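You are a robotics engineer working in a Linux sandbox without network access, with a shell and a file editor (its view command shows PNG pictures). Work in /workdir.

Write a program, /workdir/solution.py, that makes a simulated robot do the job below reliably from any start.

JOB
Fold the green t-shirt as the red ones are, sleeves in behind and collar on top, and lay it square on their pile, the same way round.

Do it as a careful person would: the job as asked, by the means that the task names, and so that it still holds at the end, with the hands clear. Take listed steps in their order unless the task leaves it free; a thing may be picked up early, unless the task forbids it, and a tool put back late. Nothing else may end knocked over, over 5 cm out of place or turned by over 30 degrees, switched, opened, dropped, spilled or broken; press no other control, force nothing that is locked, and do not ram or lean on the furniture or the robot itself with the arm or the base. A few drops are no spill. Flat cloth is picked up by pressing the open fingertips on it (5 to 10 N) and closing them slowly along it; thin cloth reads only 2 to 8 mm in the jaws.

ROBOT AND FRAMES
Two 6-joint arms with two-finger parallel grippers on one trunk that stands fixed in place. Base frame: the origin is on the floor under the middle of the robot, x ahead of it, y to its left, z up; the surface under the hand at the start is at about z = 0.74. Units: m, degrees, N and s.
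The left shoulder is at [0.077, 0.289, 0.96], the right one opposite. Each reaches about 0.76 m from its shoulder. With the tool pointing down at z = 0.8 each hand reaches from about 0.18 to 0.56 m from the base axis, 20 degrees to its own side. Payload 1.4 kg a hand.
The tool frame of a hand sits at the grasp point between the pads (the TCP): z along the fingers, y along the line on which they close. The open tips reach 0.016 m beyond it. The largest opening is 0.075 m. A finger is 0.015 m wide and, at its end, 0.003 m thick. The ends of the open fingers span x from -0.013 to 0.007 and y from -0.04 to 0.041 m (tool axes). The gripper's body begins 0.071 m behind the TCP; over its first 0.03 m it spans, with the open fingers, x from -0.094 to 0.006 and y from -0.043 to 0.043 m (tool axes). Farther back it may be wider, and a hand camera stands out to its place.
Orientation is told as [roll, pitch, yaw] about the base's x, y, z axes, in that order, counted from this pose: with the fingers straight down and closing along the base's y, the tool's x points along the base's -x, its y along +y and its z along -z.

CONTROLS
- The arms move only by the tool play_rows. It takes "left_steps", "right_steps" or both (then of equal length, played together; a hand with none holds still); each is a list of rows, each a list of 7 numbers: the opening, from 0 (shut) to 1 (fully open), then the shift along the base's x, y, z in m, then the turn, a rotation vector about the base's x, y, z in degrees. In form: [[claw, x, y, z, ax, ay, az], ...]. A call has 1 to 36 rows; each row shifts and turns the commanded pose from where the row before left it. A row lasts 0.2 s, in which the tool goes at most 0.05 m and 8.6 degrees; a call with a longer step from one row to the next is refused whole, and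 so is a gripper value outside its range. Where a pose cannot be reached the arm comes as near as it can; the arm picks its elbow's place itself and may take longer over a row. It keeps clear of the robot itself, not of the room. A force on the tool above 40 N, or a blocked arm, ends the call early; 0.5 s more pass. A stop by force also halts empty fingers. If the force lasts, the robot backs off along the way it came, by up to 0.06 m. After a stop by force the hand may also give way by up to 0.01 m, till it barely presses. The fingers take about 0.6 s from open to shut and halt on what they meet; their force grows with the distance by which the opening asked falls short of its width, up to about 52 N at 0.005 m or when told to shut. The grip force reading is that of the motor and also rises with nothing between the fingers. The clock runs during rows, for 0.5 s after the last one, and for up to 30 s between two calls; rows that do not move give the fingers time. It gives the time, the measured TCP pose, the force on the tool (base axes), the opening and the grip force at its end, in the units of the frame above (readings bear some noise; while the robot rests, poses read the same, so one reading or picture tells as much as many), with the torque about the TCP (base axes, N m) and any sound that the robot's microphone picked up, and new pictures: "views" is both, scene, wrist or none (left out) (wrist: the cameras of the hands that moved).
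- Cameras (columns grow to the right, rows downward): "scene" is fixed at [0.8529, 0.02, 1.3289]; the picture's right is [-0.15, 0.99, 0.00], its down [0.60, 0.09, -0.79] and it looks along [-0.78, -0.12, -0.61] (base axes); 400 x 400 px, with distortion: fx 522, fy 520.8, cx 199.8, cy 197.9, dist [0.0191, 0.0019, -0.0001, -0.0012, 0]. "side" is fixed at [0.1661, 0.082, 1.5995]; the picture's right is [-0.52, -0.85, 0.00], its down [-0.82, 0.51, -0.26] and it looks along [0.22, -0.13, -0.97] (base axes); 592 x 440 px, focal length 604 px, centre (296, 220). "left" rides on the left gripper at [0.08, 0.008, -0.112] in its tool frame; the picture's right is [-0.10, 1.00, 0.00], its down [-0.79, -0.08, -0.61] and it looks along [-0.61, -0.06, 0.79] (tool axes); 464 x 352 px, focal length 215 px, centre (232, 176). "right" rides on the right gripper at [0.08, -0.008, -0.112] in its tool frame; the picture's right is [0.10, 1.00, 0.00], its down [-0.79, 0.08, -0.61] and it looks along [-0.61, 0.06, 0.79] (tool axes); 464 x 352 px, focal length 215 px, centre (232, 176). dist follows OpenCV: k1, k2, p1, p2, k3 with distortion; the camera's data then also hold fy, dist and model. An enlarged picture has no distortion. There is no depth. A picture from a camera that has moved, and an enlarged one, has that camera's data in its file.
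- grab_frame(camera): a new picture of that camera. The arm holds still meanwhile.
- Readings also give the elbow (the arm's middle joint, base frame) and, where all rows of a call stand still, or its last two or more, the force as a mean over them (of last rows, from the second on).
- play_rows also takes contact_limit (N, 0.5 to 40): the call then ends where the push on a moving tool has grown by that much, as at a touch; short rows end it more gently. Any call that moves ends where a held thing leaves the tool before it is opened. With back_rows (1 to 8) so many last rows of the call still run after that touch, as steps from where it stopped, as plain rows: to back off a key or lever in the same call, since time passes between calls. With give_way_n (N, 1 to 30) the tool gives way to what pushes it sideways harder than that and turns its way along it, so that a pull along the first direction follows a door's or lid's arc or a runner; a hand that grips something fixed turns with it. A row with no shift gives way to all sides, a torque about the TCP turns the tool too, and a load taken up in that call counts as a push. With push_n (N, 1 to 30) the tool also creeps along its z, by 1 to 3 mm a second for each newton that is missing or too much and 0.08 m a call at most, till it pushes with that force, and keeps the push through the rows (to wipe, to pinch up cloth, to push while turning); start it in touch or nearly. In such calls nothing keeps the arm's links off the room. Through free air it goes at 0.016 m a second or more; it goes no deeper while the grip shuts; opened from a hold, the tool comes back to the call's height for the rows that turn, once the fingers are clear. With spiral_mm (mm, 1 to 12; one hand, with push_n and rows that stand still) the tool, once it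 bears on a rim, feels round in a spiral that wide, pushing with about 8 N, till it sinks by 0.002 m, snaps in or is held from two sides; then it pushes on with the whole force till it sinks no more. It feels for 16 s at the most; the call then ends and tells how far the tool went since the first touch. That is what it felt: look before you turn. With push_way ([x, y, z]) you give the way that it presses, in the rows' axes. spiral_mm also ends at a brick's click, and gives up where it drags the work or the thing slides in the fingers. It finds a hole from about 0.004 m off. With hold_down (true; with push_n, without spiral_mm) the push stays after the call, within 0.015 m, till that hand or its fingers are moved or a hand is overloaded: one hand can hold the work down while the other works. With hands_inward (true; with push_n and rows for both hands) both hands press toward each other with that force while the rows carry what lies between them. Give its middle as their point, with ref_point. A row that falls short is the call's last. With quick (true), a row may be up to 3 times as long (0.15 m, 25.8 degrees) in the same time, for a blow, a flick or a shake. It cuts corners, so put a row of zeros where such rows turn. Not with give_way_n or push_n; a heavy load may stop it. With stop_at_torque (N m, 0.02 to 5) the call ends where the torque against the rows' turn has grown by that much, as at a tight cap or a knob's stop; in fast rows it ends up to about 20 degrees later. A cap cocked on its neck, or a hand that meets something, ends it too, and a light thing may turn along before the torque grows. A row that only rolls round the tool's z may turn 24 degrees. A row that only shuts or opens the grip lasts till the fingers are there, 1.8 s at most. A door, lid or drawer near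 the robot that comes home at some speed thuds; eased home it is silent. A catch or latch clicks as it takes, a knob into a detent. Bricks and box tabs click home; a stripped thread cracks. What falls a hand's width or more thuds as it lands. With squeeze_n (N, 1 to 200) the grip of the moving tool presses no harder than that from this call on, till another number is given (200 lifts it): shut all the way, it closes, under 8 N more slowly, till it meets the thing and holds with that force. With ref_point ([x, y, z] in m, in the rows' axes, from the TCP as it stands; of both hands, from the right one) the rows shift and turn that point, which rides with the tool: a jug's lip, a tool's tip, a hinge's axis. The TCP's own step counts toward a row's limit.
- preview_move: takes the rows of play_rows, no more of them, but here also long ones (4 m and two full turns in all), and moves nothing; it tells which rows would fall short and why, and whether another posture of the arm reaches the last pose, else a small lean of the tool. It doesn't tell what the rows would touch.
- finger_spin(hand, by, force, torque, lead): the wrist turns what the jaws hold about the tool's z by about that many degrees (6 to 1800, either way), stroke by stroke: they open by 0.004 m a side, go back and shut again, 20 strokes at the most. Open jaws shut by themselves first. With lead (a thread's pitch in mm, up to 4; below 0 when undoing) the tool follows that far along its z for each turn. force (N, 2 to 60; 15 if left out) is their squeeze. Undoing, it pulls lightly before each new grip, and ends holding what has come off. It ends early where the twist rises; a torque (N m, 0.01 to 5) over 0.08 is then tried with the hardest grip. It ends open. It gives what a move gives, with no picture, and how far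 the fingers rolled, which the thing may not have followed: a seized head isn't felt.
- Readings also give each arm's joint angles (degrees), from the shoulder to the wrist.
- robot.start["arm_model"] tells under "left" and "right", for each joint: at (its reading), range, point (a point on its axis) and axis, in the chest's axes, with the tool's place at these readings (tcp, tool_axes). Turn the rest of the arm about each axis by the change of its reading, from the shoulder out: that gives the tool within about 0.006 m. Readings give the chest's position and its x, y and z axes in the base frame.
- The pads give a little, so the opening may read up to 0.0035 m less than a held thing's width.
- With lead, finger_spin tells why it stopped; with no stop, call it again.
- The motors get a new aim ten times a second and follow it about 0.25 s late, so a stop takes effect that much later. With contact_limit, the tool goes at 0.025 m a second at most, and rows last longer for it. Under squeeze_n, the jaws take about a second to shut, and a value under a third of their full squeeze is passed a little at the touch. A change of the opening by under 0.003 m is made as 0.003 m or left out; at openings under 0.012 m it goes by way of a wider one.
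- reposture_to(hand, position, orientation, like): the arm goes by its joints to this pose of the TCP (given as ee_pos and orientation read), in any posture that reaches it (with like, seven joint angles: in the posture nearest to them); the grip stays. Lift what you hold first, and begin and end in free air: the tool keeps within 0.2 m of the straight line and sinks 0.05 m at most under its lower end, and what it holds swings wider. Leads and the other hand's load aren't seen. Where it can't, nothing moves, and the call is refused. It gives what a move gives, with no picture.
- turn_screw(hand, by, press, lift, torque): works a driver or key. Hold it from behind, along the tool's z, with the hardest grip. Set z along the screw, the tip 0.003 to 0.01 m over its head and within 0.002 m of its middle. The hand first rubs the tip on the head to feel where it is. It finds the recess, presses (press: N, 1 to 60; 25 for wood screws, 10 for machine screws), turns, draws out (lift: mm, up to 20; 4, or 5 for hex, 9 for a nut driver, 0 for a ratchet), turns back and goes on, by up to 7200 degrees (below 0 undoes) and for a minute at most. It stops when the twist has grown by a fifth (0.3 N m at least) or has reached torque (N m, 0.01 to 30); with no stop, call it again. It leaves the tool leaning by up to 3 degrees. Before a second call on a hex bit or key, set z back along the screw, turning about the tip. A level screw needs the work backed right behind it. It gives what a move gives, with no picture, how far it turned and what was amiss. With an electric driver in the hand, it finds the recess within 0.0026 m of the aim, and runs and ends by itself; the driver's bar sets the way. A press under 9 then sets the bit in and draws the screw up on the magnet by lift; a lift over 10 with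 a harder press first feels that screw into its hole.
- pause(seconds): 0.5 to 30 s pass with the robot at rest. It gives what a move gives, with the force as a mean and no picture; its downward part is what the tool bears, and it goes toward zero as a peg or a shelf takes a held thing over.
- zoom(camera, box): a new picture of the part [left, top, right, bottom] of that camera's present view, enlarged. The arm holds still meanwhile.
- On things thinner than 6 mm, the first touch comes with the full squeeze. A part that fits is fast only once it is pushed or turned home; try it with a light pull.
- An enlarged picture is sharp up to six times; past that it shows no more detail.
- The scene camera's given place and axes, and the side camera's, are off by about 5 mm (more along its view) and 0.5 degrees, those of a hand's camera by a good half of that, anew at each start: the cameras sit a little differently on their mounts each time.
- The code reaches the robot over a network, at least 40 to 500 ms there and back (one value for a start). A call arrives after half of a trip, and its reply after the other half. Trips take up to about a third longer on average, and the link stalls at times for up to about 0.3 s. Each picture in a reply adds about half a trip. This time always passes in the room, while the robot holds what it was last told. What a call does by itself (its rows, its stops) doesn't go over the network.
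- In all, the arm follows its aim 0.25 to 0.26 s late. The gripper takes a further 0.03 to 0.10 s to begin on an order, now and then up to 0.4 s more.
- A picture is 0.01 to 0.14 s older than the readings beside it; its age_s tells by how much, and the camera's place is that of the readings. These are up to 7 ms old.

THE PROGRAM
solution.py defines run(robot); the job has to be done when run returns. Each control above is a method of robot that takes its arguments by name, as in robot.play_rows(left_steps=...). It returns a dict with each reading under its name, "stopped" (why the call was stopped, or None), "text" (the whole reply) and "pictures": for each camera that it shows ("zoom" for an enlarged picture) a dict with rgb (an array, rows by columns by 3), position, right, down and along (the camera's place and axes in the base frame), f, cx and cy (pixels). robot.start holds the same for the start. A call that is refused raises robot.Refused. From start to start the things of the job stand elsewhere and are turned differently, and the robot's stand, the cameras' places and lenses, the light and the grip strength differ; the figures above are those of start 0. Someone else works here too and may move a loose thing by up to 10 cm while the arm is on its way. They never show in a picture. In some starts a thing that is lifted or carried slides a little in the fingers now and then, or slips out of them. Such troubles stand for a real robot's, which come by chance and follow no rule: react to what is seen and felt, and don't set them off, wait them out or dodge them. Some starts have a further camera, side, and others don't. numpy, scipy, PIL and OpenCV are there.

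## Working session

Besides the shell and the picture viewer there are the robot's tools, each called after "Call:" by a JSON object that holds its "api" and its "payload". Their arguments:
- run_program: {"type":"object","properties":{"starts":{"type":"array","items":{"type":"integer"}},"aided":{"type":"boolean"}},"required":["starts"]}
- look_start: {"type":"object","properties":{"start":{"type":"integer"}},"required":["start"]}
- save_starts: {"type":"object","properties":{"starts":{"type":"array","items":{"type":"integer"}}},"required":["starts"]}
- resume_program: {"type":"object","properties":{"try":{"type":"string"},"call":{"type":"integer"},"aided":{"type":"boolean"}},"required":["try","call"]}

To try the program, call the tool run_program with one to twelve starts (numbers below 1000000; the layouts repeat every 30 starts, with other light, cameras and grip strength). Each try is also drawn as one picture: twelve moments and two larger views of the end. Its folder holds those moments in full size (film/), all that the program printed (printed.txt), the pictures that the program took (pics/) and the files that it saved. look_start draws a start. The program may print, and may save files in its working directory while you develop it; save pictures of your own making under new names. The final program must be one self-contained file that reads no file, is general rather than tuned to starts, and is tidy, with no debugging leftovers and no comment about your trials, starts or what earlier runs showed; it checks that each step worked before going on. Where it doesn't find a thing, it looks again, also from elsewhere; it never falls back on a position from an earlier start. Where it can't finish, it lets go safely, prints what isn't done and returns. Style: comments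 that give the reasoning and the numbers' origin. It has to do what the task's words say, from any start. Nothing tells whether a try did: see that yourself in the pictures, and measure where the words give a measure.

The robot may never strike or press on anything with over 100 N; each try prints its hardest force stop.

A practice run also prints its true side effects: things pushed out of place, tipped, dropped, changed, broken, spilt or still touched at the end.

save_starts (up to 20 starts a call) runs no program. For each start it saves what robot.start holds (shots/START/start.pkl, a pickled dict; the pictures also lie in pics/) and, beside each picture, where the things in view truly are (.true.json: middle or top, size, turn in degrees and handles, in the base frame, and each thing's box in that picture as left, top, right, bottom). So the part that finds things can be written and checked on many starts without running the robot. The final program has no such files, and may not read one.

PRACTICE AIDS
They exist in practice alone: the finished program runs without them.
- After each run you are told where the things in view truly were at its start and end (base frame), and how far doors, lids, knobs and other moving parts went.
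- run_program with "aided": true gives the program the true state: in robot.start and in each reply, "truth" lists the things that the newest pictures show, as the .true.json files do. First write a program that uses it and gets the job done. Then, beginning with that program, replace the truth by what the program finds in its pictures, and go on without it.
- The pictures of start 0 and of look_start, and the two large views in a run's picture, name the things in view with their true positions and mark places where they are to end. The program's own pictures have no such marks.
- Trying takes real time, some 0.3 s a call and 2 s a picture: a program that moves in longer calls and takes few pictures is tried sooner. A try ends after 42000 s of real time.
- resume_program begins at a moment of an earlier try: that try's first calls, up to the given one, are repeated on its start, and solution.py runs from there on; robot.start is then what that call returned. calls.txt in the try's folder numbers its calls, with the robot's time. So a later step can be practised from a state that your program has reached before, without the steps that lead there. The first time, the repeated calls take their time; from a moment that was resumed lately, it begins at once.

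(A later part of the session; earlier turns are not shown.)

```bash
cd /workdir && cat src/f_job.py exp/e8.py tools/mock.py tools/dev.py tools/lib.py tools/mk.sh
```

```text
# ---------------------------------------------------------------- the job

UPRIGHT = (0, 0)
INSET = 0.015       # a corner is pinched this far inside its tip
FOLD_LINE = 0.088   # the side folds lie this far from the middle
OPT = {}


def area(box, step=0.06):
    """Points all over a Box."""
    u, v = (np.linspace(-side / 2, side / 2, int(side / step) + 2) for side in box.size)
    return box.world(np.dstack(np.meshgrid(u, v)).reshape(-1, 2))


class Job(Bench):
    def __init__(self, robot):
        super().__init__(robot)
        corners = self.table.corners()
        self.middle = float(np.clip(0, self.pile.centre[1] + 0.42, corners[:, 1].max() - 0.28))
        self.front = corners[:, 0].min()
        self.field = Box((0.46, self.middle), 0, (0.5, 0.52))

    def corner_grip(self, tip):
        inward, _ = self.top.inward(tip)
        return Grip(tip + INSET * inward, heading(inward))

    def lay_way(self, points, span, end, drop, lead):
        """Stations up to the top and down again, for cloth that hangs `drop` from two hands `span` apart.
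        They end at x = `end`, the right hand `lead` ahead of the left along the cloth."""
        start, across = (points["left"] + points["right"]) / 2, points["left"] - points["right"]
        turn = wrap(90 - heading(across))
        far, high = min(0.72, end + drop + 0.06), drop + 0.035
        width = math.sqrt(max(span**2 - lead**2, 0.01))
        up, down = {}, {}
        for hand, side in SIDE.items():
            def station(centre, z, share, width, slope):
                ahead = -side * lead / 2 * share * np.array([-math.cos(math.radians(slope)), 0, math.sin(math.radians(slope))])
                point = at(centre + side * width / 2 * way(90 - turn * (1 - share)), TABLE + z) + ahead
                return point, turn * share, UPRIGHT
            peak = np.array([far, self.middle])
            up[hand] = [(at(points[hand], TABLE + 0.06), 0, UPRIGHT),
                        station(start + 0.25 * (peak - start), 0.17, 0.4, min(norm(across), width), 90),
                        station(start + 0.65 * (peak - start), 0.1 + 0.55 * high, 0.85, width - 0.03, 90),
                        station(peak, high, 1, width + 0.015, 90)]
            down[hand] = [station([far + (end - far) * gone, self.middle], 0.009 + (high - 0.009) * left, 1, width + more, slope)
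                          for gone, left, more, slope in ((0.05, 0.88, 0.012, 90), (0.25, 0.66, 0.012, 75), (0.5, 0.42, 0.012, 55),
                                                          (0.75, 0.2, 0.008, 35), (0.9, 0.06, 0.003, 15), (1, 0, -0.002, 0))]
        return up, down

    def lay(self, spots, points, span, end, drop, lead=0):
        """Lifts the held cloth, draws it taut and lays it toward the robot, so that the table drags it flat."""
        rig = self.rig
        up, down = self.lay_way(points, span, end, drop, lead)
        self.carry(spots, up, 0.3)
        for _ in range(5):
            told, got = (norm(rig.tip("left", q["left"]) - rig.tip("right", q["right"]))
                         for q in (rig.aim, {hand: rig.posture(hand) for hand in HANDS}))
            trace("stretch", round(told, 3), round(got, 3), [float(rig.width(h)) for h in HANDS])
            if told - got > 0.02 or not self.holding(HANDS):
                break
            span += 0.03
            wider = {hand: way[-1:] for hand, way in self.lay_way(points, span, end, drop, lead)[0].items()}
            if any(self.route(spots[hand], wider[hand])[0] is None for hand in HANDS):
                break
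            self.carry(spots, wider, 0.15)
        taut = self.lay_way(points, got, end, drop, lead)[1]
        if all(q is not None for hand in HANDS for q in self.route(spots[hand], taut[hand])):
            down = taut
        self.carry(spots, down, 0.24)
        self.let_go(spots, down, np.array([-0.012, 0]))

    def plan_lay(self, grips, span, end, drop, lead=0):
        up, down = self.lay_way({hand: grip.xy for hand, grip in grips.items()}, span, end, drop, lead)
        return self.plan(grips, {hand: up[hand] + down[hand] for hand in HANDS})

    def pinch_and_lay(self, grips, span, end, drop, lead=0):
        spots = self.plan_lay(grips, span, end, drop, lead)
        if not spots:
            trace("no plan", {h: g.xy for h, g in grips.items()})
            return False
        if self.pinch(spots):
            self.lay(spots, {hand: spot.xy for hand, spot in spots.items()}, span, end, drop, lead)
        else:
            self.let_go(spots, {hand: [(at(spot.xy, TABLE + 0.003), 0, UPRIGHT)] for hand, spot in spots.items()}, np.zeros(2))
        return True

    def spread(self, attempt):
        """Hangs the shirt from its farthest tip, trails it out on the table, takes what hung lowest and lays it down by both."""
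        rig, top = self.rig, self.top
        reach = norm(top.rim - top.grid.xy[top.shirt].mean(0))
        tips = [k for k in np.argsort(-reach) if reach[k] >= np.roll(reach, 8 - k)[:17].max()]
        high, end = np.array([0.52, self.middle + 0.11]), np.array([0.3, self.middle - 0.27])
        along = unit(end - high)
        for k, hand in itertools.product(np.roll(tips, -attempt), HANDS[::-1]):
            grip = self.corner_grip(top.rim[k])
            flip = np.array([1, 1]) if hand == "right" else np.array([1, -1])
            H, E = ((p - [0, self.middle]) * flip + [0, self.middle] for p in (high, end))
            up = [(at(grip.xy, TABLE + 0.08), 0, UPRIGHT), (at((grip.xy + H) / 2, TABLE + 0.3), 0, UPRIGHT), (at(H, TABLE + 0.53), 0, UPRIGHT)]
            down = [(at(H + (E - H) * gone, TABLE + z), 0, UPRIGHT) for gone, z in ((0.1, 0.42), (0.25, 0.3), (0.5, 0.21), (0.75, 0.15), (1, 0.1))]
            rig.travel({OTHER[hand]: PARKED})
            spots = self.plan({hand: grip}, {hand: up + down})
            if spots:
                break
        else:
            raise Trouble("the shirt lies out of reach")
        other, along = OTHER[hand], unit(E - H)
        if self.pinch(spots):
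            self.carry(spots, {hand: up}, 0.35)
            self.carry(spots, {hand: down}, 0.3)
            top = self.look(area(Box(E - 0.31 * along, heading(along), (0.38, 0.26))), [other], tag="trail")
            low = top.rim[(norm(top.rim - E) * ((top.rim - E) @ along < 0)).argmax()]
            grip, span = self.corner_grip(low), norm(low - E)
            points = {hand: E, other: grip.xy}
            way_up, way_down = self.lay_way(points, span, 0.27, 0.33, 0)
            second = self.plan({other: grip}, {other: way_up[other][:1]})
            if self.holding([hand]) and second and self.pinch(second):
                self.lay({**spots, **second}, points, span, 0.27, 0.33)
                return
            if second:
                self.let_go(second, {other: way_up[other][:1]}, np.zeros(2))
        self.let_go(spots, {hand: [(rig.tip(hand), 0, UPRIGHT)]}, np.zeros(2))

    def lay_by_side(self, lie):
        """Lays the shirt across, with its collar to the right, by the sleeve and the hem corner of one side."""
        found = []
        for side, sign in ((1, "+"), (-1, "-")):
            hem, tip = lie.hem_corner(side), lie.sleeve_tip(side)
            if hem is not None and tip is not None and lie.shows("side" + sign) > 0.3 and 0.24 < norm(hem - tip) < 0.42:
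                # Laid toward the robot with the collar to the right, the near side is v < 0... seen from above.
                flips = side > 0
                face_up = (lie.print_shows() > 0.001) != flips
                sharp = max(self.top.inward(hem)[1], self.top.inward(tip)[1])
                found.append((sharp - face_up, side, hem, tip))
        for _, side, hem, tip in sorted(found, key=lambda option: option[0]):
            trace("side", side, hem, tip)
            if self.pinch_and_lay({"left": self.corner_grip(hem), "right": self.corner_grip(tip)}, 0.3, 0.265, 0.42, OPT["lead"]):
                return True
        return False

    def lay_by_hem(self, lie):
        corners = [lie.hem_corner(side) for side in (1, -1)]
        if any(p is None for p in corners) or lie.shows("hem+", "hem-") + lie.shows("side+", "side-") < 0.7:
            return False
        return any(self.pinch_and_lay(dict(zip(HANDS, map(self.corner_grip, pair))), 0.25, 0.25, 0.42)
                   for pair in sorted((corners, corners[::-1]), key=lambda pair: -pair[0][1]))

    def turn_over(self, lie):
        """Turns the face-up shirt over by one of its fold lines, so that the side beyond falls on its back."""
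        places = {"left": np.array([0.022, FOLD_LINE]), "right": np.array([0.382, FOLD_LINE])}
        fits = {hand: lie.near(place) for hand, place in places.items()}
        points = {hand: fits[hand].world(place) for hand, place in places.items()}
        span = norm(points["left"] - points["right"])
        trace("turn_over?", round(lie.print_shows(), 4), [round(f.share, 2) for f in fits.values()], round(span, 3), points)
        if lie.print_shows() < 0.001 or min(fit.share for fit in fits.values()) < 0.65 or span < 0.315:
            return False
        line = heading(points["left"] - points["right"])
        grips = {hand: Grip(points[hand], line, 90, opening=OPT["line"]) for hand in HANDS}
        return self.pinch_and_lay(grips, 0.335, max(0.262, self.front + 0.025), 0.33)

    def fold(self, grips, ends, rise, z, lean):
        """Carries the pinched edge over an arc to `ends` and lets it go there."""
        stations, travel = {}, unit(sum(ends[hand] - grip.xy for hand, grip in grips.items()))
        for hand, grip in grips.items():
            chord = ends[hand] - grip.xy
            stations[hand] = [(at(grip.xy + chord * (1 - math.cos(a)) / 2, TABLE + z * min(1, a) + rise * norm(chord) / 2 * math.sin(a)),
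                               0, -travel * lean * max(0, a / math.pi * 1.5 - 0.5))
                              for a in np.radians([30, 60, 90, 120, 150, 180])]
        spots = self.plan(grips, stations)
        if not spots:
            trace("no plan", {h: g.xy for h, g in grips.items()})
            return False
        self.pinch(spots)
        self.carry(spots, stations, 0.14)
        trace("folded", {h: (self.rig.tip(h), ends[h], float(self.rig.width(h))) for h in spots})
        snap(self.rig, "fold", ["scene"])
        self.let_go(spots, stations, 0.03 * travel)
        return True

    def fold_far_side(self, lie):
        """Folds the far side and its sleeve onto the back, square to the near fold."""
        rim = lie.local(self.top.rim)
        near = rim[(turned(self.top.normals, -lie.yaw)[:, 1] < -0.9) & (rim[:, 0] > 0.04) & (rim[:, 0] < 0.37) & (rim[:, 1] < 0)]
        slope, offset = np.polyfit(*near.T, 1)
        edge = Box(lie.world([0, offset]), lie.yaw + math.degrees(math.atan(slope)), (0, 0))
        trace("near fold", round(offset, 3), round(offset + 0.4 * slope, 3), "rough", round(np.std(near[:, 1] - offset - slope * near[:, 0]), 4))
        hem = lie.near(HEM_CORNER).world(HEM_CORNER + [0.018, -OPT["inset"]])
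        sleeve = self.corner_grip(lie.sleeve_tip(1))
        grips = {"left": Grip(hem, lie.yaw + OPT["rib"], 90), "right": Grip(sleeve.xy, sleeve.yaw)}
        ends = {}
        for hand, grip in grips.items():
            u, v = edge.local(grip.xy)
            ends[hand] = edge.world([u + 0.004 * -SIDE[hand], 2 * 0.18 - v + 0.012])
        return self.fold(grips, ends, 0.8, 0.012, OPT["lean"])

    def outline_box(self, yaw):
        """The rectangle that the folded shirt fills, turned about `yaw`."""
        top = self.top
        off = wrap(np.degrees(np.arctan2(top.normals[:, 1], top.normals[:, 0])) - yaw, 90)
        turn = np.median(off)
        for _ in range(3):
            turn = off[np.abs(off - turn) < 12].mean()
        box = Box(top.rim.mean(0), yaw + turn, (0, 0))
        rim, out = box.local(top.rim), turned(top.normals, -box.yaw)
        low, high = (np.array([np.median(rim[sign * out[:, k] > 0.8, k]) for k in (0, 1)]) for sign in (-1, 1))
        return Box(box.world((low + high) / 2), box.yaw, high - low)

    def fold_in_half(self, strip):
        """Folds the collar's end over to the hem."""
        end = OPT["end"]
        half = strip.size[0] / 2
        grip = Grip(strip.world([end * (half - 0.018), 0]), strip.yaw + 90, 15, TABLE + 0.002, 0.5)
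        goal = strip.world([-end * (half - 0.018 + (0.0 if end > 0 else -0.035)), 0])
        for hand in HANDS[::-1]:
            self.rig.travel({OTHER[hand]: PARKED})
            if self.fold({hand: grip}, {hand: goal}, OPT["rise"], 0.022, 35):
                return True
        return False

    def look_at_pile(self):
        views = self.views_of(area(Box(self.pile.centre, self.pile.yaw, self.pile.size + 0.06)), ["right"])
        pile = find_pile(views, Grid(self.pile.centre, 0.25, 0.002), TABLE + 0.032)
        trace("pile", vars(pile), views=views, outline=pile.corners(), z=TABLE + 0.032)
        self.pile = pile

    def onto_pile(self, bundle, collar_up):
        """Takes the folded shirt by the middle of its fold and lays it on the pile, collar first."""
        pile, length = self.pile, bundle.size[0]
        inset = OPT["carry"]
        grip = Grip(bundle.world([inset - length / 2, 0]), bundle.yaw + 90, 0, TABLE + 0.005, 0.6, strict=5)
        turn = wrap(pile.yaw - bundle.yaw + 180 * (not collar_up))
        level, radius = TABLE + 0.042 + 0.014, length - inset
        hinge, end = bundle.world([length / 2, 0]), pile.world([inset - length / 2 - 0.004, 0])
        ahead = way(pile.yaw)
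        up = [(at(hinge - way(bundle.yaw) * radius * math.cos(a), TABLE + 0.01 + radius * math.sin(a)), 0, UPRIGHT) for a in np.radians([20, 45, 70])]
        up += [(at(hinge, TABLE + radius + 0.1), 0, UPRIGHT), (at((hinge + end + radius * ahead) / 2, level + radius + 0.06), turn / 2, UPRIGHT),
               (at(end + (radius + 0.02) * ahead, level + radius + 0.04), turn, UPRIGHT)]
        down = [(at(end + ahead * (radius + 0.012) * (1 - math.cos(a)), level + (radius - 0.008) * math.sin(a)), turn, UPRIGHT)
                for a in np.radians([88, 75, 60, 45, 30, 15, 0])]
        self.rig.travel({"left": PARKED})
        spots = self.plan({"right": grip}, {"right": up + down})
        if not spots:
            return False
        self.pinch(spots)
        self.carry(spots, {"right": up[:4]}, 0.18)
        snap(self.rig, "carry")
        self.carry(spots, {"right": up[4:]}, 0.18)
        self.carry(spots, {"right": down}, 0.14)
        trace("carried", self.rig.tip("right"), end, float(self.rig.width("right")))
        self.let_go(spots, {"right": down}, -0.02 * ahead)
        return True
@guarded
def run(robot):
    V=variant(robot)
    OPT.update(lead=(0.05,0.02)[V%2],line=(0.4,0.55)[V//2%2],inset=(0.010,0.018)[V//4%2],rib=(0,90)[V//8%2],lean=(45,20)[V//16%2],end=(1,1,-1)[V%3],rise=(0.75,0.45,0.6)[V%3],carry=(0.012,0.025)[V//3%2])
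    J=Job(robot);trace('variant',OPT)
    J.look(area(Box(J.top.outline.mean(0),0,(0.3,0.3))),tag='heap')
    tries=0
    for n in range(6):
        lie=find_lies(J.top)[0];trace('lie',round(lie.merit,2),round(lie.yaw),round(J.top.area,3))
        if lie.merit>0.35 and J.top.area>0.05:
            if J.turn_over(lie): break
            done=J.lay_by_side(lie) or J.lay_by_hem(lie)
        else: done=False
        if not done: J.spread(tries);tries+=1
        J.look(area(J.field),tag='laid')
    else: return
    J.look(area(Box(J.field.centre-[0.04,0],0,(0.42,0.5))),tag='over')
    lie=find_lies(J.top)[0];trace('lie',round(lie.merit,2),round(lie.yaw),round(J.top.area,3))
    if not J.fold_far_side(lie): return
    J.look(area(Box(J.field.centre-[0.08,0],0,(0.3,0.5))),z=TABLE+0.007,tag='strip')
    strip=J.outline_box(lie.yaw);trace('box',vars(strip))
    if not J.fold_in_half(strip): return
    J.look(area(Box(strip.world([-0.1*OPT['end'],0]),0,(0.32,0.32))),z=TABLE+0.012,tag='half')
    bundle=J.outline_box(strip.yaw+(180 if OPT['end']>0 else 0));trace('box',vars(bundle))
    J.look_at_pile()
    J.onto_pile(bundle,OPT['end']>0)
    J.look(area(Box(J.pile.centre,J.pile.yaw,(0.3,0.26))),['right'],z=TABLE+0.055,tag='end')
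def mock_hook(M,tag,a,d):
    y=-0.1 if M.pile.centre[1]<-0.65 else 0
    M.n=getattr(M,'n',0)
    if tag=='pinched':
        M.n+=1;M.print_=None
        if M.n==1: M.shape=np.array([[.5,0.08],[.46,.12],[.3,-.2],[.44,-.05]])+[0,y]
        if M.n==2:
            b=Box((0.2,y+0.12),-35,(0,0));M.shape=np.vstack([b.world(FLAT[1:7]),[[0.27,y-0.25]]])
        if M.n==3: b=Box((0.46,y+0.2),-90,(0,0));M.shape=b.world(FLAT);M.print_=Box(b.world(PRINT),0,(.05,.05)).corners()
        if M.n==4: b=Box((max(0.35,M.table.corners()[:,0].min()+.11),y+0.2),-90,(0,0));M.b=b;M.shape=b.world(np.c_[FLAT[:,0],FLAT[:,1].clip(-0.088)])
        if M.n==5: M.shape=M.b.world(np.c_[FLAT[:,0],FLAT[:,1].clip(-0.088,0.09)])
        if M.n==6: M.shape=Box(M.b.world([0.21-0.11*OPT['end'],0]),0,(0.18,0.22)).corners()
        if M.n==7: M.shape=M.pile.corners()
# kinematic stand-in for the robot: catches crashes, refused rows and unreachable poses. usage: mock.py room_id
import sys,os,shutil
src=open('/workdir/solution.py').read()
os.makedirs('/tmp/mock',exist_ok=True);shutil.rmtree('/tmp/mock');os.makedirs('/tmp/mock');os.chdir('/tmp/mock')
exec(compile(src,'/workdir/solution.py','exec'))
Calibration.SAG=0;Calibration.fit=lambda s,v:([s.place(x) for x in v],1000)[1]
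LAY={'0':((0.41,-0.431),0,(0.44,0.03)),'2':((0.51,-0.73),0,(0.47,-0.3)),'9':((0.36,-0.48),0,(0.33,-0.03)),'27':((0.46,-0.73),0,(0.48,-0.35)),
 '10':((0.126,-0.595),-45,(0.39,-0.32)),'16':((0.725,-0.08),45,(0.45,0.225)),'25':((0.80,-0.15),45,(0.54,0.12)),'20':((0.731,0.41),90,(0.32,0.36))}
class Mock:
    class Refused(Exception): pass
    def __init__(s,lay):
        c,yaw,heap=LAY[lay];s.pile=Box(c,yaw,(0.229,0.189));s.table=Box(s.pile.world([0.185,0.35]),yaw,(0.8,1.12))
        s.g=Grid((0.5,0),1.2,0.003);s.shape=np.array([[.1,0],[.05,.09],[-.04,.11],[-.12,.02],[-.08,-.07],[.04,-.12]])+heap
        s.cmd={h:forward(h,np.array([30,15,85,78,90,30.])) for h in HANDS};s.w={h:0.075 for h in HANDS};s.t=0;s.span=0.5;s.hold={h:0 for h in HANDS};s.paint();s.start=s.reply(HANDS)
    def paint(s):
        im=np.zeros(s.g.shape+(3,),np.uint8)+np.uint8([120,118,115]);im[s.g.fill(s.table.corners())>0]=(200,160,105)
        im[s.g.fill(s.pile.corners())>0]=(150,55,55);im[s.g.fill(Box(s.pile.world([-.04,0]),s.pile.yaw,(.09,.03)).corners())>0]=(220,220,215)
        im[s.g.fill(s.shape)>0]=(60,92,60)
        if getattr(s,'print_',None) is not None: im[s.g.fill(s.print_)>0]=(220,220,215)
        s.im=im
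    def actual(s,h):
        p,R=s.cmd[h];low=(p+R@TIP)[2]-0.01*math.hypot(R[0,2],R[1,2])
        if all(s.hold.values()):
            d=s.cmd[OTHER[h]][0]-p;over=norm(d)-s.span
            if over>0 and inverse(h,p+unit(d)*over/2,R) is not None: p=p+unit(d)*over/2
        return p+[0,0,max(0,TABLE-low)],R
    def pic(s,h):
        p,R=s.actual(h);k=SIDE[h]
        along=unit(R@[-0.61,-0.06*k,0.79]);right=unit(R@[-0.1*k,1,0]);right=unit(right-along*(right@along));down=np.cross(along,right)
        C=p+R@[0.08,0.008*k,-0.112];K=np.array([[215,0,231.5],[0,215,175.5],[0,0,1]]);x,y=s.g.corner-C[:2]
        A=np.array([[0,-s.g.step,x],[-s.g.step,0,y],[0,0,TABLE-C[2]]])
        rgb=cv2.warpPerspective(s.im,K@np.array([right,down,along])@A,(464,352))
        return dict(rgb=rgb,position=C,right=right,down=down,along=along,f=215,cx=232,cy=176)
    def reply(s,cams=()):
        r=dict(time=s.t,stopped=None,text='',pictures={h:s.pic(h) for h in cams})
        for h in HANDS:
            p,R=s.actual(h);q=inverse(h,p,R)
            r[h+'_ee_pos']=p;r[h+'_joint angles']=np.insert(q,2,0);r[h+'_gripper_width']=s.w[h];r[h+'_ft_force']=[0,0,0]
        return r
    def grab_frame(s,camera): return s.reply([camera])
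    def preview_move(s,**kw): return dict(text='fine')
    def pause(s,seconds): s.t+=seconds;return s.reply()
    def play_rows(s,views='none',quick=False,**kw):
        st={h:np.array(kw[h+'_steps']) for h in HANDS if h+'_steps' in kw};n={len(v) for v in st.values()};assert len(n)==1;n=n.pop();assert 1<=n<=36
        for i in range(n):
            for h,v in st.items():
                r=v[i];m=3 if quick else 1;assert 0<=r[0]<=1 and norm(r[1:4])<=0.05*m and norm(r[4:])<=8.6*m,r
                p,R=s.cmd[h];s.cmd[h]=(p+r[1:4],Rotation.from_rotvec(r[4:],degrees=True).as_matrix()@R)
                q=inverse(h,*s.cmd[h])
                if q is None or (q<LOW-.01).any() or (q>HIGH+.01).any(): print('!! out of range',h,i,q,s.cmd[h][0])
                if r[0]>0.05: s.w[h]=r[0]*0.075;s.hold[h]=0
                elif s.w[h]>0.004: s.hold[h]=s.cmd[h][0][2]<0.84;s.w[h]=0.003*s.hold[h];s.span=max(0.3,norm(s.cmd['left'][0]-s.cmd['right'][0])+0.05)
                c,rad=body(h,inverse(h,*s.actual(h)))
                if (c[9:,2]-rad[9:]).min()<TABLE-0.005: print('!! low',h,(c[:,2]-rad).round(3))
            g=gap({h:inverse(h,*s.actual(h)) for h in HANDS})
            if g<0.01: print('!! arms near',round(g,3),_N[0],i)
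        s.t+=n*0.2+0.6
        return s.reply(list(st) if views!='none' else ())
M=Mock(sys.argv[1])
variant=lambda r:int(os.environ.get('V',0))
_tr=trace
def trace(tag,*a,**d):
    _tr(tag,*a)
    if 'mock_hook' in globals(): mock_hook(M,tag,a,d);M.paint()
try: run(M)
finally:
    if len(sys.argv)>2: print(open('log.txt').read())
    print('time',M.t,'calls',_N[0],'cpu',time.process_time())


# ======================= development harness (not part of the final program)
import time, pickle, os, traceback
cv2.setNumThreads(1)
np.set_printoptions(precision=3, suppress=True, linewidth=200)
_T0 = time.time()
_N = [0]
def log(*a):
    with open('log.txt', 'a') as f: print(*a, file=f)
def _plain(v):
    if isinstance(v, dict): return {k: _plain(x) for k, x in v.items()}
    if isinstance(v, (list, tuple)): return [_plain(x) for x in v]
    if type(v).__module__ in ('numpy', 'builtins') : return v
    return {'__cls__': type(v).__name__, **{k: _plain(x) for k, x in vars(v).items() if k not in ('robot', 'xy', 'reply')}}
def trace(tag, *a, **data):
    log('   #', tag, *a)
    if data:
        with open(f'tr_{_N[0]:03d}_{tag}.pkl', 'wb') as f: pickle.dump(_plain(dict(data, truth=_TR[0], call=_N[0])), f)
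_TR = [None]
class Recorder:
    def __init__(s, robot): s._r = robot; s.start = robot.start; s.Refused = robot.Refused; s._truth(robot.start)
    def _truth(s, r):
        for t in r.get('truth') or []:
            if 'green' in t['name'] and t != _TR[0]:
                _TR[0] = t; log('   T', {k: t.get(k) for k in ('own_corners', 'neck', 'lies_open', 'top_z')})
    def __getattr__(s, name):
        def call(**kw):
            r = getattr(s._r, name)(**kw); _N[0] += 1
            o = f"{_N[0]} [{r.get('time', 0):.1f}|{time.time()-_T0:.0f}] {name}"
            if name == 'play_rows':
                for h in HANDS:
                    if h + '_steps' in kw: o += f" {h[0]}{len(kw[h+'_steps'])}:{np.array(r[h+'_ee_pos'])} F{r[h+'_ft_force']} w{r[h+'_gripper_width']}"
            for k, v in r.items():
                if k not in ('stopped', 'text', 'time', 'pictures', 'truth', 'chest position', 'chest axes', 'arm_model', 'stops so far', 'taken') and not k.startswith(('left_', 'right_')) and 'joints allow' not in k: o += f' |!! {k}: {v}'
            if r.get('stopped'): o += ' STOPPED'
            log(o); s._truth(r)
            return r
        return call

def snap(rig,tag,cams=('scene','side')):
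    for c in cams:
        if c in rig.robot.start['pictures']:
            cv2.imwrite(f's_{_N[0]:03d}_{tag}_{c}.jpg',rig.robot.grab_frame(camera=c)['pictures'][c]['rgb'][...,::-1])
def variant(robot):
    p=robot.start['left_ee_pos']
    m=re.search(r'start(\d+)',os.getcwd())
    return int(m.group(1)) if m else int(round(abs(p[0])*1e4+abs(p[1])*1e4))
def guarded(f):
    def run(robot):
        try: f(Recorder(robot))
        except Exception as e:
            log(traceback.format_exc());print('EXC',repr(e)[:80])
    return run
import os,glob,pickle,sys
os.environ['OPENBLAS_NUM_THREADS']='1'
for _f in sorted(glob.glob('/workdir/src/*.py')): exec(compile(open(_f).read(),_f,'exec'))
sys.path.insert(0,'/workdir/tools')
from sheet import sheet
np.set_printoptions(precision=3,suppress=True,linewidth=200)
def log(*a): print(*a)
def trace(*a,**k): pass
def revive(v):
        d={k:revive(x) for k,x in v.items()}
        if '__cls__' in d:
            c=globals().get(d.pop('__cls__'))
            if c is None: return d
            o=c.__new__(c);o.__dict__.update(d)
            if c is Grid: o.xy=o.to_xy(np.dstack(np.meshgrid(np.arange(o.shape[1]),np.arange(o.shape[0])))).astype(np.float32)
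            return o
        return d
    if isinstance(v,list): return [revive(x) for x in v]
    return v
def load(f): return revive(pickle.load(open(f,'rb')))
#!/bin/bash
# usage: mk.sh exp/file.py   (dev build: src/*.py + harness + experiment)
cd /workdir; (echo "import os;os.environ['OPENBLAS_NUM_THREADS']='1'"; cat src/*.py tools/dev.py "$@") > solution.py; python3 -c "import ast;ast.parse(open('solution.py').read())"; date
```

```bash
cd /workdir && cat src/b_cal.py tools/tops.py tools/tlie.py; ls runs | tr '\n' ' '; ls runs/010_start0
```

```text
# ---------------------------------------------------------------- pictures

class Grid:
    """A raster on the table, seen from above with the robot at the bottom."""

    def __init__(self, centre, half, step):
        self.corner, self.step = np.asarray(centre, float)[:2] + half, step
        rows, cols = np.round(2 * np.broadcast_to(half, 2) / step).astype(int)
        self.shape = (rows, cols)
        self.xy = self.to_xy(np.dstack(np.meshgrid(np.arange(cols), np.arange(rows)))).astype(np.float32)

    def to_xy(self, px):
        return self.corner - np.asarray(px, float)[..., ::-1] * self.step

    def to_px(self, xy):
        return ((self.corner - np.asarray(xy, float)[..., :2]) / self.step)[..., ::-1]

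    def look_up(self, image, xy):
        px = np.round(self.to_px(xy)).astype(int)
        return image[px[..., 1].clip(0, self.shape[0] - 1), px[..., 0].clip(0, self.shape[1] - 1)]

    def fill(self, polygon):
        mask = np.zeros(self.shape, np.uint8)
        return cv2.fillPoly(mask, [np.round(self.to_px(polygon) * 8).astype(np.int32)], 1, shift=3)


class View:
    """One picture with its camera. R and C (axes and place) are set by Calibration.place."""

    # Outline of the shut gripper in its own camera's picture, with some 10 px to spare.
    GRIPPER = np.array([[232, 132], [315, 235], [375, 262], [385, 352], [80, 352], [85, 262], [150, 235]])

    def __init__(self, camera, picture, q=None):
        self.camera, self.q, self.rgb = camera, q, picture["rgb"]
        self.K = np.array([[picture["f"], 0, picture["cx"] - 0.5],
                           [0, picture.get("fy", picture["f"]), picture["cy"] - 0.5], [0, 0, 1]])
        if "dist" in picture:
            self.rgb = cv2.undistort(self.rgb, self.K, np.array(picture["dist"], float))
        self.R = self.read_R = np.array([picture["right"], picture["down"], picture["along"]]).T
        self.C = self.read_C = np.array(picture["position"])
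        self.free = np.full(self.rgb.shape[:2], 255, np.uint8)
        if q is not None:
            cv2.fillPoly(self.free, [self.GRIPPER], 0)

    def hide(self, centres, radii):
        """Leaves out the parts of the picture that balls cover."""
        u, v = np.meshgrid(*(np.arange(2, side, 4) for side in self.free.shape[::-1]))
        rays = unit(np.dstack([u, v, np.ones_like(u)]) @ np.linalg.inv(self.K).T @ self.R.T)
        along = (rays @ (centres - self.C).T).clip(0)
        covered = (norm(centres - self.C)**2 - along**2 < (radii + 0.015)**2).any(2)
        self.free[cv2.resize(covered.astype(np.uint8), self.free.shape[::-1]) > 0] = 0

    def warp(self, image, grid, z=TABLE):
        """The image laid onto the level plane at height z."""
        x, y = grid.corner - self.C[:2]
        A = np.array([[0, -grid.step, x], [-grid.step, 0, y], [0, 0, z - self.C[2]]])
        return cv2.warpPerspective(image, self.K @ self.R.T @ A, grid.shape[::-1],
                                   flags=cv2.INTER_LINEAR | cv2.WARP_INVERSE_MAP)

    def slant(self, grid):
        """Tangent of the angle between each cell's line of sight and the vertical."""
        return np.hypot(grid.xy[..., 0] - self.C[0], grid.xy[..., 1] - self.C[1]) / (self.C[2] - TABLE)

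    def sees(self, grid, slant, z=TABLE):
        ahead = (grid.xy - self.C[:2]) @ self.R[:2, 2] + (z - self.C[2]) * self.R[2, 2] > 0
        return ahead & (self.warp(self.free, grid, z) > 250) & (self.slant(grid) < slant)

    def rays(self, xy):
        """Directions to points on the table, in the camera's axes."""
        return unit((np.c_[xy, np.full(len(xy), TABLE)] - self.C) @ self.R)

    def project(self, points):
        h = (np.asarray(points) - self.C) @ self.R @ self.K.T
        return h[..., :2] / h[..., 2:]


def chroma(rgb):
    """Log green/red and green/blue, which shade leaves alone, and log brightness."""
    r, g, b = np.moveaxis(np.log(cv2.GaussianBlur(rgb, (0, 0), 0.7).astype(np.float32) + 3), -1, 0)
    return g - r, g - b, g


# ---------------------------------------------------------------- calibration

class Calibration:
    """Where the hands and cameras truly are, from how the pictures fit together.

    The joints read some degrees off, which is a few centimetres at the table.
    The unknowns x are found by Gauss-Newton steps so that lines of sight to
    the same feature meet and the wood's grain lies on the table's plane.
    """

    # Expected spread of the unknowns (degrees, m), after the task's figures.
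    # Each arm: six joint offsets, its camera's turn and shift, its own shift.
    ARM = [0.8, 1, 1, 2.5, 1.5, 3] + [0.35] * 3 + [0.002] * 3 + [0.006] * 3
    FIXED = [0.5] * 3 + [0.005] * 3
    SPREAD = np.array(ARM * 2 + FIXED * 2 + [0.4] * 4)
    FIRST = {"left": 0, "right": 15, "scene": 30, "side": 36}
    SAG = 0.5                                   # degrees a joint gives at full stretch, to begin with
    HOME = np.array([30, 35, 85, 60, 90, 30])   # a posture in the middle of the work

    def __init__(self):
        self.x = np.zeros(len(self.SPREAD))

    def offset(self, hand, q):
        """What has to be added to the joints' readings."""
        first = self.FIRST[hand]
        return self.x[first:first + 6] + np.r_[0, self.SAG + self.x[42:], 0] * lever(hand, q)

    def shift(self, hand):
        """The arm's shift as a whole. The TCP reads nearly right in mid-work whatever
        the joints' offsets are, so the shift is expected to make up for them there."""
        first = self.FIRST[hand]
        drift = forward(hand, self.HOME + self.x[first:first + 6])[0] - forward(hand, self.HOME)[0]
        return self.x[first + 12:first + 15] - drift

    def place(self, view):
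        first = self.FIRST[view.camera] + (0 if view.q is None else 6)
        turn = Rotation.from_rotvec(self.x[first:first + 3], degrees=True).as_matrix()
        move = self.x[first + 3:first + 6]
        if view.q is None:
            view.R, view.C = turn @ view.read_R, view.read_C + move
        else:
            p0, R0 = forward(view.camera, view.q)
            p, R = forward(view.camera, view.q + self.offset(view.camera, view.q))
            view.R = R @ turn @ R0.T @ view.read_R
            view.C = p + self.shift(view.camera) + R @ (R0.T @ (view.read_C - p0) + move)
        return view

    def jacobian(self, view):
        """The camera's turn and shift for one spread of each unknown."""
        x, first = self.x.copy(), self.FIRST[view.camera]
        R, C = self.place(view).R, view.C
        J = np.zeros((6, len(x)))
        for k in range(first, first + 6) if view.q is None else [*range(first, first + 15), 42, 43, 44, 45]:
            self.x = x.copy()
            self.x[k] += 0.01 * self.SPREAD[k]
            D = self.place(view).R @ R.T
            J[:, k] = np.r_[D[2, 1], D[0, 2], D[1, 0], view.C - C] / 0.01
        self.x = x
        self.place(view)
        return J

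    def fit(self, views):
        """Returns how many pairs of sight lines meet within 3 mm."""
        matches = match_features([self.place(view) for view in views])
        for step, slack in enumerate([0.01, 0.006, 0.004, 0.003, 0.002, 0.002] + [0.0015] * 4):
            J = np.array([self.jacobian(view) for view in views])
            H, g, gaps = sight_line_terms(views, J, matches, slack)
            if step >= 7:   # the grain repeats every few cm, so it only helps from close by
                H, g = (a + b for a, b in zip((H, g), grain_terms(views, J)))
            self.x = self.x - np.linalg.solve(H + np.eye(len(g)), g + self.x / self.SPREAD) * self.SPREAD
        for view in views:
            self.place(view)
        return int((np.abs(gaps) < 0.003).sum())


def match_features(views):
    """Rows of (view, view, ray, ray) for features seen twice. They are described in
    the top view, where they keep their size and turn from picture to picture."""
    grid = Grid((0.45, 0), (0.55, 0.9), 0.002)
    sift = cv2.SIFT_create(contrastThreshold=0.006, edgeThreshold=12)
    found = []
    for index, view in enumerate(views):
        seen = cv2.erode(view.sees(grid, 1.5).astype(np.uint8), np.ones((15, 15)))
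        x, y, w, h = cv2.boundingRect(seen)
        if min(w, h) < 30:
            continue
        grey = np.log(view.warp(view.rgb, grid)[y:y + h, x:x + w].mean(2, dtype=np.float32) + 8)
        grey = cv2.GaussianBlur(grey, (0, 0), 1) - cv2.blur(grey, (61, 61))
        grey = (grey * 150 + 128).clip(0, 255).astype(np.uint8)
        upright = {key.pt: cv2.KeyPoint(*key.pt, key.size, 0, key.response, key.octave)
                   for key in sift.detect(grey, seen[y:y + h, x:x + w])}
        if len(upright) >= 5:
            keys, looks = sift.compute(grey, list(upright.values()))
            found.append((index, grid.to_xy(np.array([key.pt for key in keys]) + (x, y)), looks))
    rows = [np.zeros((0, 8))]
    for (i, a, looks_a), (j, b, looks_b) in itertools.combinations(found, 2):
        unlike = np.sqrt(np.abs((looks_a**2).sum(1)[:, None] + (looks_b**2).sum(1) - 2 * looks_a @ looks_b.T))
        unlike[norm(a[:, None] - b) > 0.08] = 600       # farther apart than the readings can err
        partner = unlike.argmin(1)
        best, second = np.partition(unlike, 1, axis=1)[:, :2].T
        good = (best < 0.78 * second) & (best < 230) & (unlike.argmin(0)[partner] == np.arange(len(a)))
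        if good.sum() >= 4:
            rows.append(np.c_[np.tile([i, j], (good.sum(), 1)),
                              views[i].rays(a[good]), views[j].rays(b[partner[good]])])
    return np.concatenate(rows)


def sight_line_terms(views, J, matches, slack):
    """Normal equations for the gaps between matched sight lines (Cauchy weights)."""
    R, C = np.array([v.R for v in views]), np.array([v.C for v in views])
    i, j = matches[:, :2].T.astype(int)
    a, b = np.einsum("nij,nj->ni", R[i], matches[:, 2:5]), np.einsum("nij,nj->ni", R[j], matches[:, 5:])
    sine, across, base = norm(np.cross(a, b)) + 1e-9, unit(np.cross(a, b)), C[j] - C[i]
    to_a = a * ((np.cross(base, b) * across).sum(1) / sine)[:, None]
    to_b = b * ((np.cross(base, a) * across).sum(1) / sine)[:, None]
    gaps = (base * across).sum(1)
    slopes = (np.einsum("ni,nik->nk", np.c_[np.cross(to_b, across), across], J[j])
              - np.einsum("ni,nik->nk", np.c_[np.cross(to_a, across), across], J[i]))
    on_table = np.abs(C[i, 2] + to_a[:, 2] - TABLE - 0.03) < 0.07 + 5 * slack
    weight = (sine > 0.08) * on_table / (1 + (gaps / slack)**2) / 0.003**2
    return slopes.T @ (slopes * weight[:, None]), slopes.T @ (weight * gaps), gaps


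def grain_terms(views, J):
    """Normal equations for how each view's wood grain differs from the mean of all."""
    grid = Grid((0.5, 0), (0.5, 0.9), 0.004)
    xy = grid.xy[::2, ::2].reshape(-1, 2)
    count, mean, samples = np.full((len(xy), 1), 1e-9), np.zeros((len(xy), 3)), []
    for view, J_view in zip(views, J):
        wood = view.sees(grid, 1.3) & (view.warp(colours(view)[..., 2], grid) > 0.98)
        cells = np.flatnonzero(cv2.erode(wood.astype(np.uint8), np.ones((13, 13)))[::2, ::2])
        if len(cells) < 100:
            continue
        grain = view.warp(np.log(view.rgb[..., 2] + np.float32(3)), grid)    # blue shows the grain best
        grain = cv2.GaussianBlur(grain, (0, 0), 1.3) - cv2.GaussianBlur(grain, (0, 0), 3.5)
        grain = np.dstack([grain, *np.gradient(grain, -grid.step)])[::2, ::2].reshape(-1, 3)[cells]
        grain /= grain[:, 0].std()
        samples.append((view, J_view, cells, grain[:, 0]))
        count[cells] += 1
        mean[cells] += grain
    mean /= count
    slopes, mean_slopes = [], np.zeros((len(xy), J.shape[2]))
    for view, J_view, cells, _ in samples:
        sight, rise = np.c_[xy[cells], np.full(len(cells), TABLE)] - view.C, mean[cells, 1:]
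        normal = np.c_[rise, -(rise * sight[:, :2]).sum(1) / sight[:, 2]]
        slopes.append(-np.c_[np.cross(sight, normal), normal] @ J_view)
        mean_slopes[cells] += slopes[-1] / count[cells]
    H, g = np.zeros((J.shape[2],) * 2), np.zeros(J.shape[2])
    for (_, _, cells, value), slope in zip(samples, slopes):
        miss, slope = value - mean[cells, 0], slope - mean_slopes[cells]
        weight = 0.3 / (1 + (miss / 0.5)**2)    # low, as neighbouring cells err together
        H += slope.T @ (slope * weight[:, None])
        g += slope.T @ (weight * miss)
    return H, g
# usage: tops.py out cols width glob...  : top-view mosaics of trace files with outline and truth
exec(open('/workdir/tools/lib.py').read())
def mosaic(views,g,z=TABLE+0.003):
    acc=np.zeros(g.shape+(3,),np.float32);W=np.zeros(g.shape,np.float32)
    for v in views:
        w=v.sees(g,2.2,z)/((0.2+v.slant(g)**2)*(v.C[2]-z))**4
        wood=colours(v)[...,2]>0
        gain=np.float32([215,170,115])/np.median(v.rgb[wood],axis=0) if wood.sum()>500 else 1
        acc+=v.warp(v.rgb,g,z)*gain*w[...,None];W+=w
    return (acc/(W[...,None]+1e-9)).clip(0,255).astype(np.uint8)[...,::-1].copy()
def draw(f,centre=None,half=(0.3,0.36),step=0.0018):
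    d=load(f);views=d['views']
    o=d.get('outline')
    if centre is None: centre=(o.max(0)+o.min(0))/2 if o is not None and len(o) else (0.42,0)
    g=Grid(centre,half,step);im=mosaic(views,g,d.get('z',TABLE+0.003));P=lambda p:tuple(np.round(g.to_px(p)).astype(int).tolist())
    for x in np.arange(0,1,0.1):
        for y in np.arange(-1,1,0.1): cv2.circle(im,P([x,y]),2 if abs(y)<1e-6 and abs(x-.4)<1e-6 else 1,(60,60,60),-1)
    if o is not None and len(o): cv2.polylines(im,[np.round(g.to_px(o)).astype(np.int32)],True,(255,255,0),1)
    t=d.get('truth')
    if t:
        for k,p in enumerate(t['own_corners']): cv2.circle(im,P(p),4,(0,0,255) if k<2 else (255,0,0),2)
        cv2.circle(im,P(t['neck']),4,(255,0,255),2)
    for h,p in d.get('tips',{}).items():
        if p[2]<0.95: cv2.drawMarker(im,P(p),(0,255,255),0,10,2)
    for poly in d.get('lines',[]): cv2.polylines(im,[np.round(g.to_px(poly)).astype(np.int32)],False,(0,255,255),1)
    for p in d.get('marks',[]): cv2.drawMarker(im,P(p),(255,255,255),1,8,1)
    return im
if __name__=='__main__':
    fs=[f for a in sys.argv[4:] for f in sorted(glob.glob(a))]
    sheet([draw(f) for f in fs],sys.argv[1],int(sys.argv[2]),int(sys.argv[3]),[f.split('start')[1].replace('tr_','')[:-4] for f in fs])
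# usage: tlie.py out cols width globs: template fits on traces
exec(open('/workdir/tools/tops.py').read().split("if __name__")[0])
import time
fs=[f for a in sys.argv[4:] for f in sorted(glob.glob(a))];ims=[];lab=[]
for f in fs:
    d=load(f);top=TopView(d['views'],Grid((0.45,0),(0.42,0.75),0.003));t0=time.time();L=find_lies(top);t1=time.time()-t0
    im=draw(f);o=d['outline'];g=Grid((o.max(0)+o.min(0))/2,(0.3,0.36),0.0018)
    l=L[0];cv2.polylines(im,[np.round(g.to_px(l.world(FLAT))).astype(np.int32)],True,(255,255,255),1)
    for p,w in zip(g.to_px(l.world(RIM)),l.fits):
        if w>0.5: cv2.circle(im,tuple(np.round(p).astype(int).tolist()),2,(0,255,255),-1)
    ims.append(im);lab.append(f.split('start')[1].replace('tr_','')[:-9]+f' {L[0].merit:.2f} {L[1].merit:.2f} a{top.area:.3f}')
print(t1);sheet(ims,sys.argv[1],int(sys.argv[2]),int(sys.argv[3]),lab)
002_start1 004_start0 005_start15 006_start0 006_start12 006_start29 006_start3 007_start0 007_start10 007_start15 007_start16 007_start2 007_start20 007_start21 007_start25 007_start27 007_start9 008_start0 008_start12 008_start15 008_start29 009_start0 009_start1 009_start12 009_start15 009_start2 009_start21 009_start27 009_start29 009_start3 009_start4 009_start5 009_start9 010_start0 010_start1 010_start14 010_start18 010_start19 010_start2 010_start21 010_start23 010_start3 010_start4 010_start5 010_start8 011_start0 011_start1 011_start21 011_start3 calls.txt
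film
film.png
log.txt
pics
printed.txt
s_023_hung_scene.jpg
solution.py
tr_016_room.pkl
tr_027_trail.pkl
tr_036_laid.pkl
tr_044_laid.pkl
tr_051_laid.pkl
```

```bash
cd /workdir && V=0 python3 tools/mock.py 0 v | cut -c1-220 | grep -v play_rows | head -60
```

```text
   # room 1000 {'left': array([0., 0., 0.]), 'right': array([0., 0., 0.])} {'centre': array([ 0.596, -0.08 ]), 'yaw': 0, 'size': array([0.8 , 1.12])} {'centre': array([ 0.406, -0.426]), 'yaw': 0.0, 'size': array([0.216, 
   # touch left [0.39  0.318] 0 -1.1102230246251565e-16
   # touch right [ 0.366 -0.234] 0 0.0
   # variant {'lead': 0.05, 'line': 0.4, 'inset': 0.01, 'rib': 0, 'lean': 45, 'end': 1, 'rise': 0.75, 'carry': 0.012}
   # heap 2 0.0328
   # lie 0.27 155 0.033
   # hover
   # pinched {'right': (array([ 0.459, -0.086,  0.741]), array([ 0.474, -0.073]), -68, 0.0, 0.003)}
   # trail 1 0.0145
   # hover
   # pinched {'left': (array([0.452, 0.102, 0.74 ]), array([0.464, 0.1  ]), -84, 0.0, 0.003)}
   # stretch 0.433 0.433 [0.003, 0.003]
   # stretch 0.463 0.463 [0.003, 0.003]
   # stretch 0.493 0.468 [0.003, 0.003]
   # laid 2 0.1027
   # lie 0.59 -35 0.103
   # turn_over? 0.0 [np.float64(0.46), np.float64(0.83)] 0.339 {'left': array([0.283, 0.166]), 'right': array([ 0.561, -0.027])}
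   # side 1 [0.292 0.238] [0.608 0.115]
   # no plan {'left': array([0.298, 0.224]), 'right': array([0.595, 0.107])}
   # hover
   # pinched {'left': (array([0.292, 0.222, 0.74 ]), array([0.298, 0.224]), -66, 0.0, 0.003)}
   # trail 1 0.1334
   # hover
   # pinched {'right': (array([ 0.629, -0.141,  0.745]), array([ 0.673, -0.13 ]), -9, 38.0, 0.003)}
   # stretch 0.576 0.576 [0.003, 0.003]
   # stretch 0.606 0.594 [0.003, 0.003]
   # stretch 0.636 0.595 [0.003, 0.003]
   # laid 2 0.107
   # lie 0.93 -90 0.107
   # turn_over? 0.0 [np.float64(0.94), np.float64(0.94)] 0.359 {'left': array([0.437, 0.178]), 'right': array([ 0.437, -0.181])}
   # side 1 [0.496 0.197] [ 0.583 -0.135]
   # hover
   # pinched {'left': (array([0.474, 0.193, 0.741]), array([0.486, 0.186]), 48, 0.0, 0.003), 'right': (array([ 0.548, -0.137,  0.742]), array([ 0.569, -0.13 ]), -20, 13.0, 0.003)}
   # stretch 0.315 0.315 [0.003, 0.003]
   # stretch 0.345 0.345 [0.003, 0.003]
   # stretch 0.375 0.375 [0.003, 0.003]
   # stretch 0.405 0.381 [0.003, 0.003]
   # laid 2 0.0741
   # lie 0.48 -91 0.074
   # turn_over? 0.0 [np.float64(0.88), np.float64(0.43)] 0.368 {'left': array([0.374, 0.178]), 'right': array([ 0.352, -0.189])}
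   # side 1 [0.433 0.2  ] [ 0.437 -0.191]
   # hover
   # pinched {'left': (array([0.414, 0.196, 0.74 ]), array([0.424, 0.189]), 51, 0.0, 0.003), 'right': (array([ 0.416, -0.19 ,  0.74 ]), array([ 0.424, -0.185]), -25, 0.0, 0.003)}
   # stretch 0.315 0.315 [0.003, 0.003]
   # stretch 0.345 0.345 [0.003, 0.003]
   # stretch 0.375 0.375 [0.003, 0.003]
   # stretch 0.405 0.405 [0.003, 0.003]
   # stretch 0.435 0.431 [0.003, 0.003]
   # laid 2 0.0395
   # lie 0.39 90 0.04
   # hover
   # pinched {'left': (array([0.272, 0.197, 0.74 ]), array([0.274, 0.198]), -47, 0.0, 0.003)}
   # trail 1 0.0203
   # hover
   # pinched {'right': (array([ 0.443, -0.49 ,  0.742]), array([ 0.462, -0.499]), -54, 13.0, 0.003)}
   # stretch 0.815 0.815 [0.003, 0.003]
   # stretch 0.845 0.836 [0.003, 0.003]
   # stretch 0.875 0.837 [0.003, 0.003]
   # laid 3 0.0435
   # lie 0.4 -90 0.043
```

```bash
cd /workdir && mkdir -p v && python3 tools/tlie.py v/a.png 6 300 'runs/010_start*/tr_*laid.pkl' 2>&1 | tail -3
```

```text
0.10214996337890625
```

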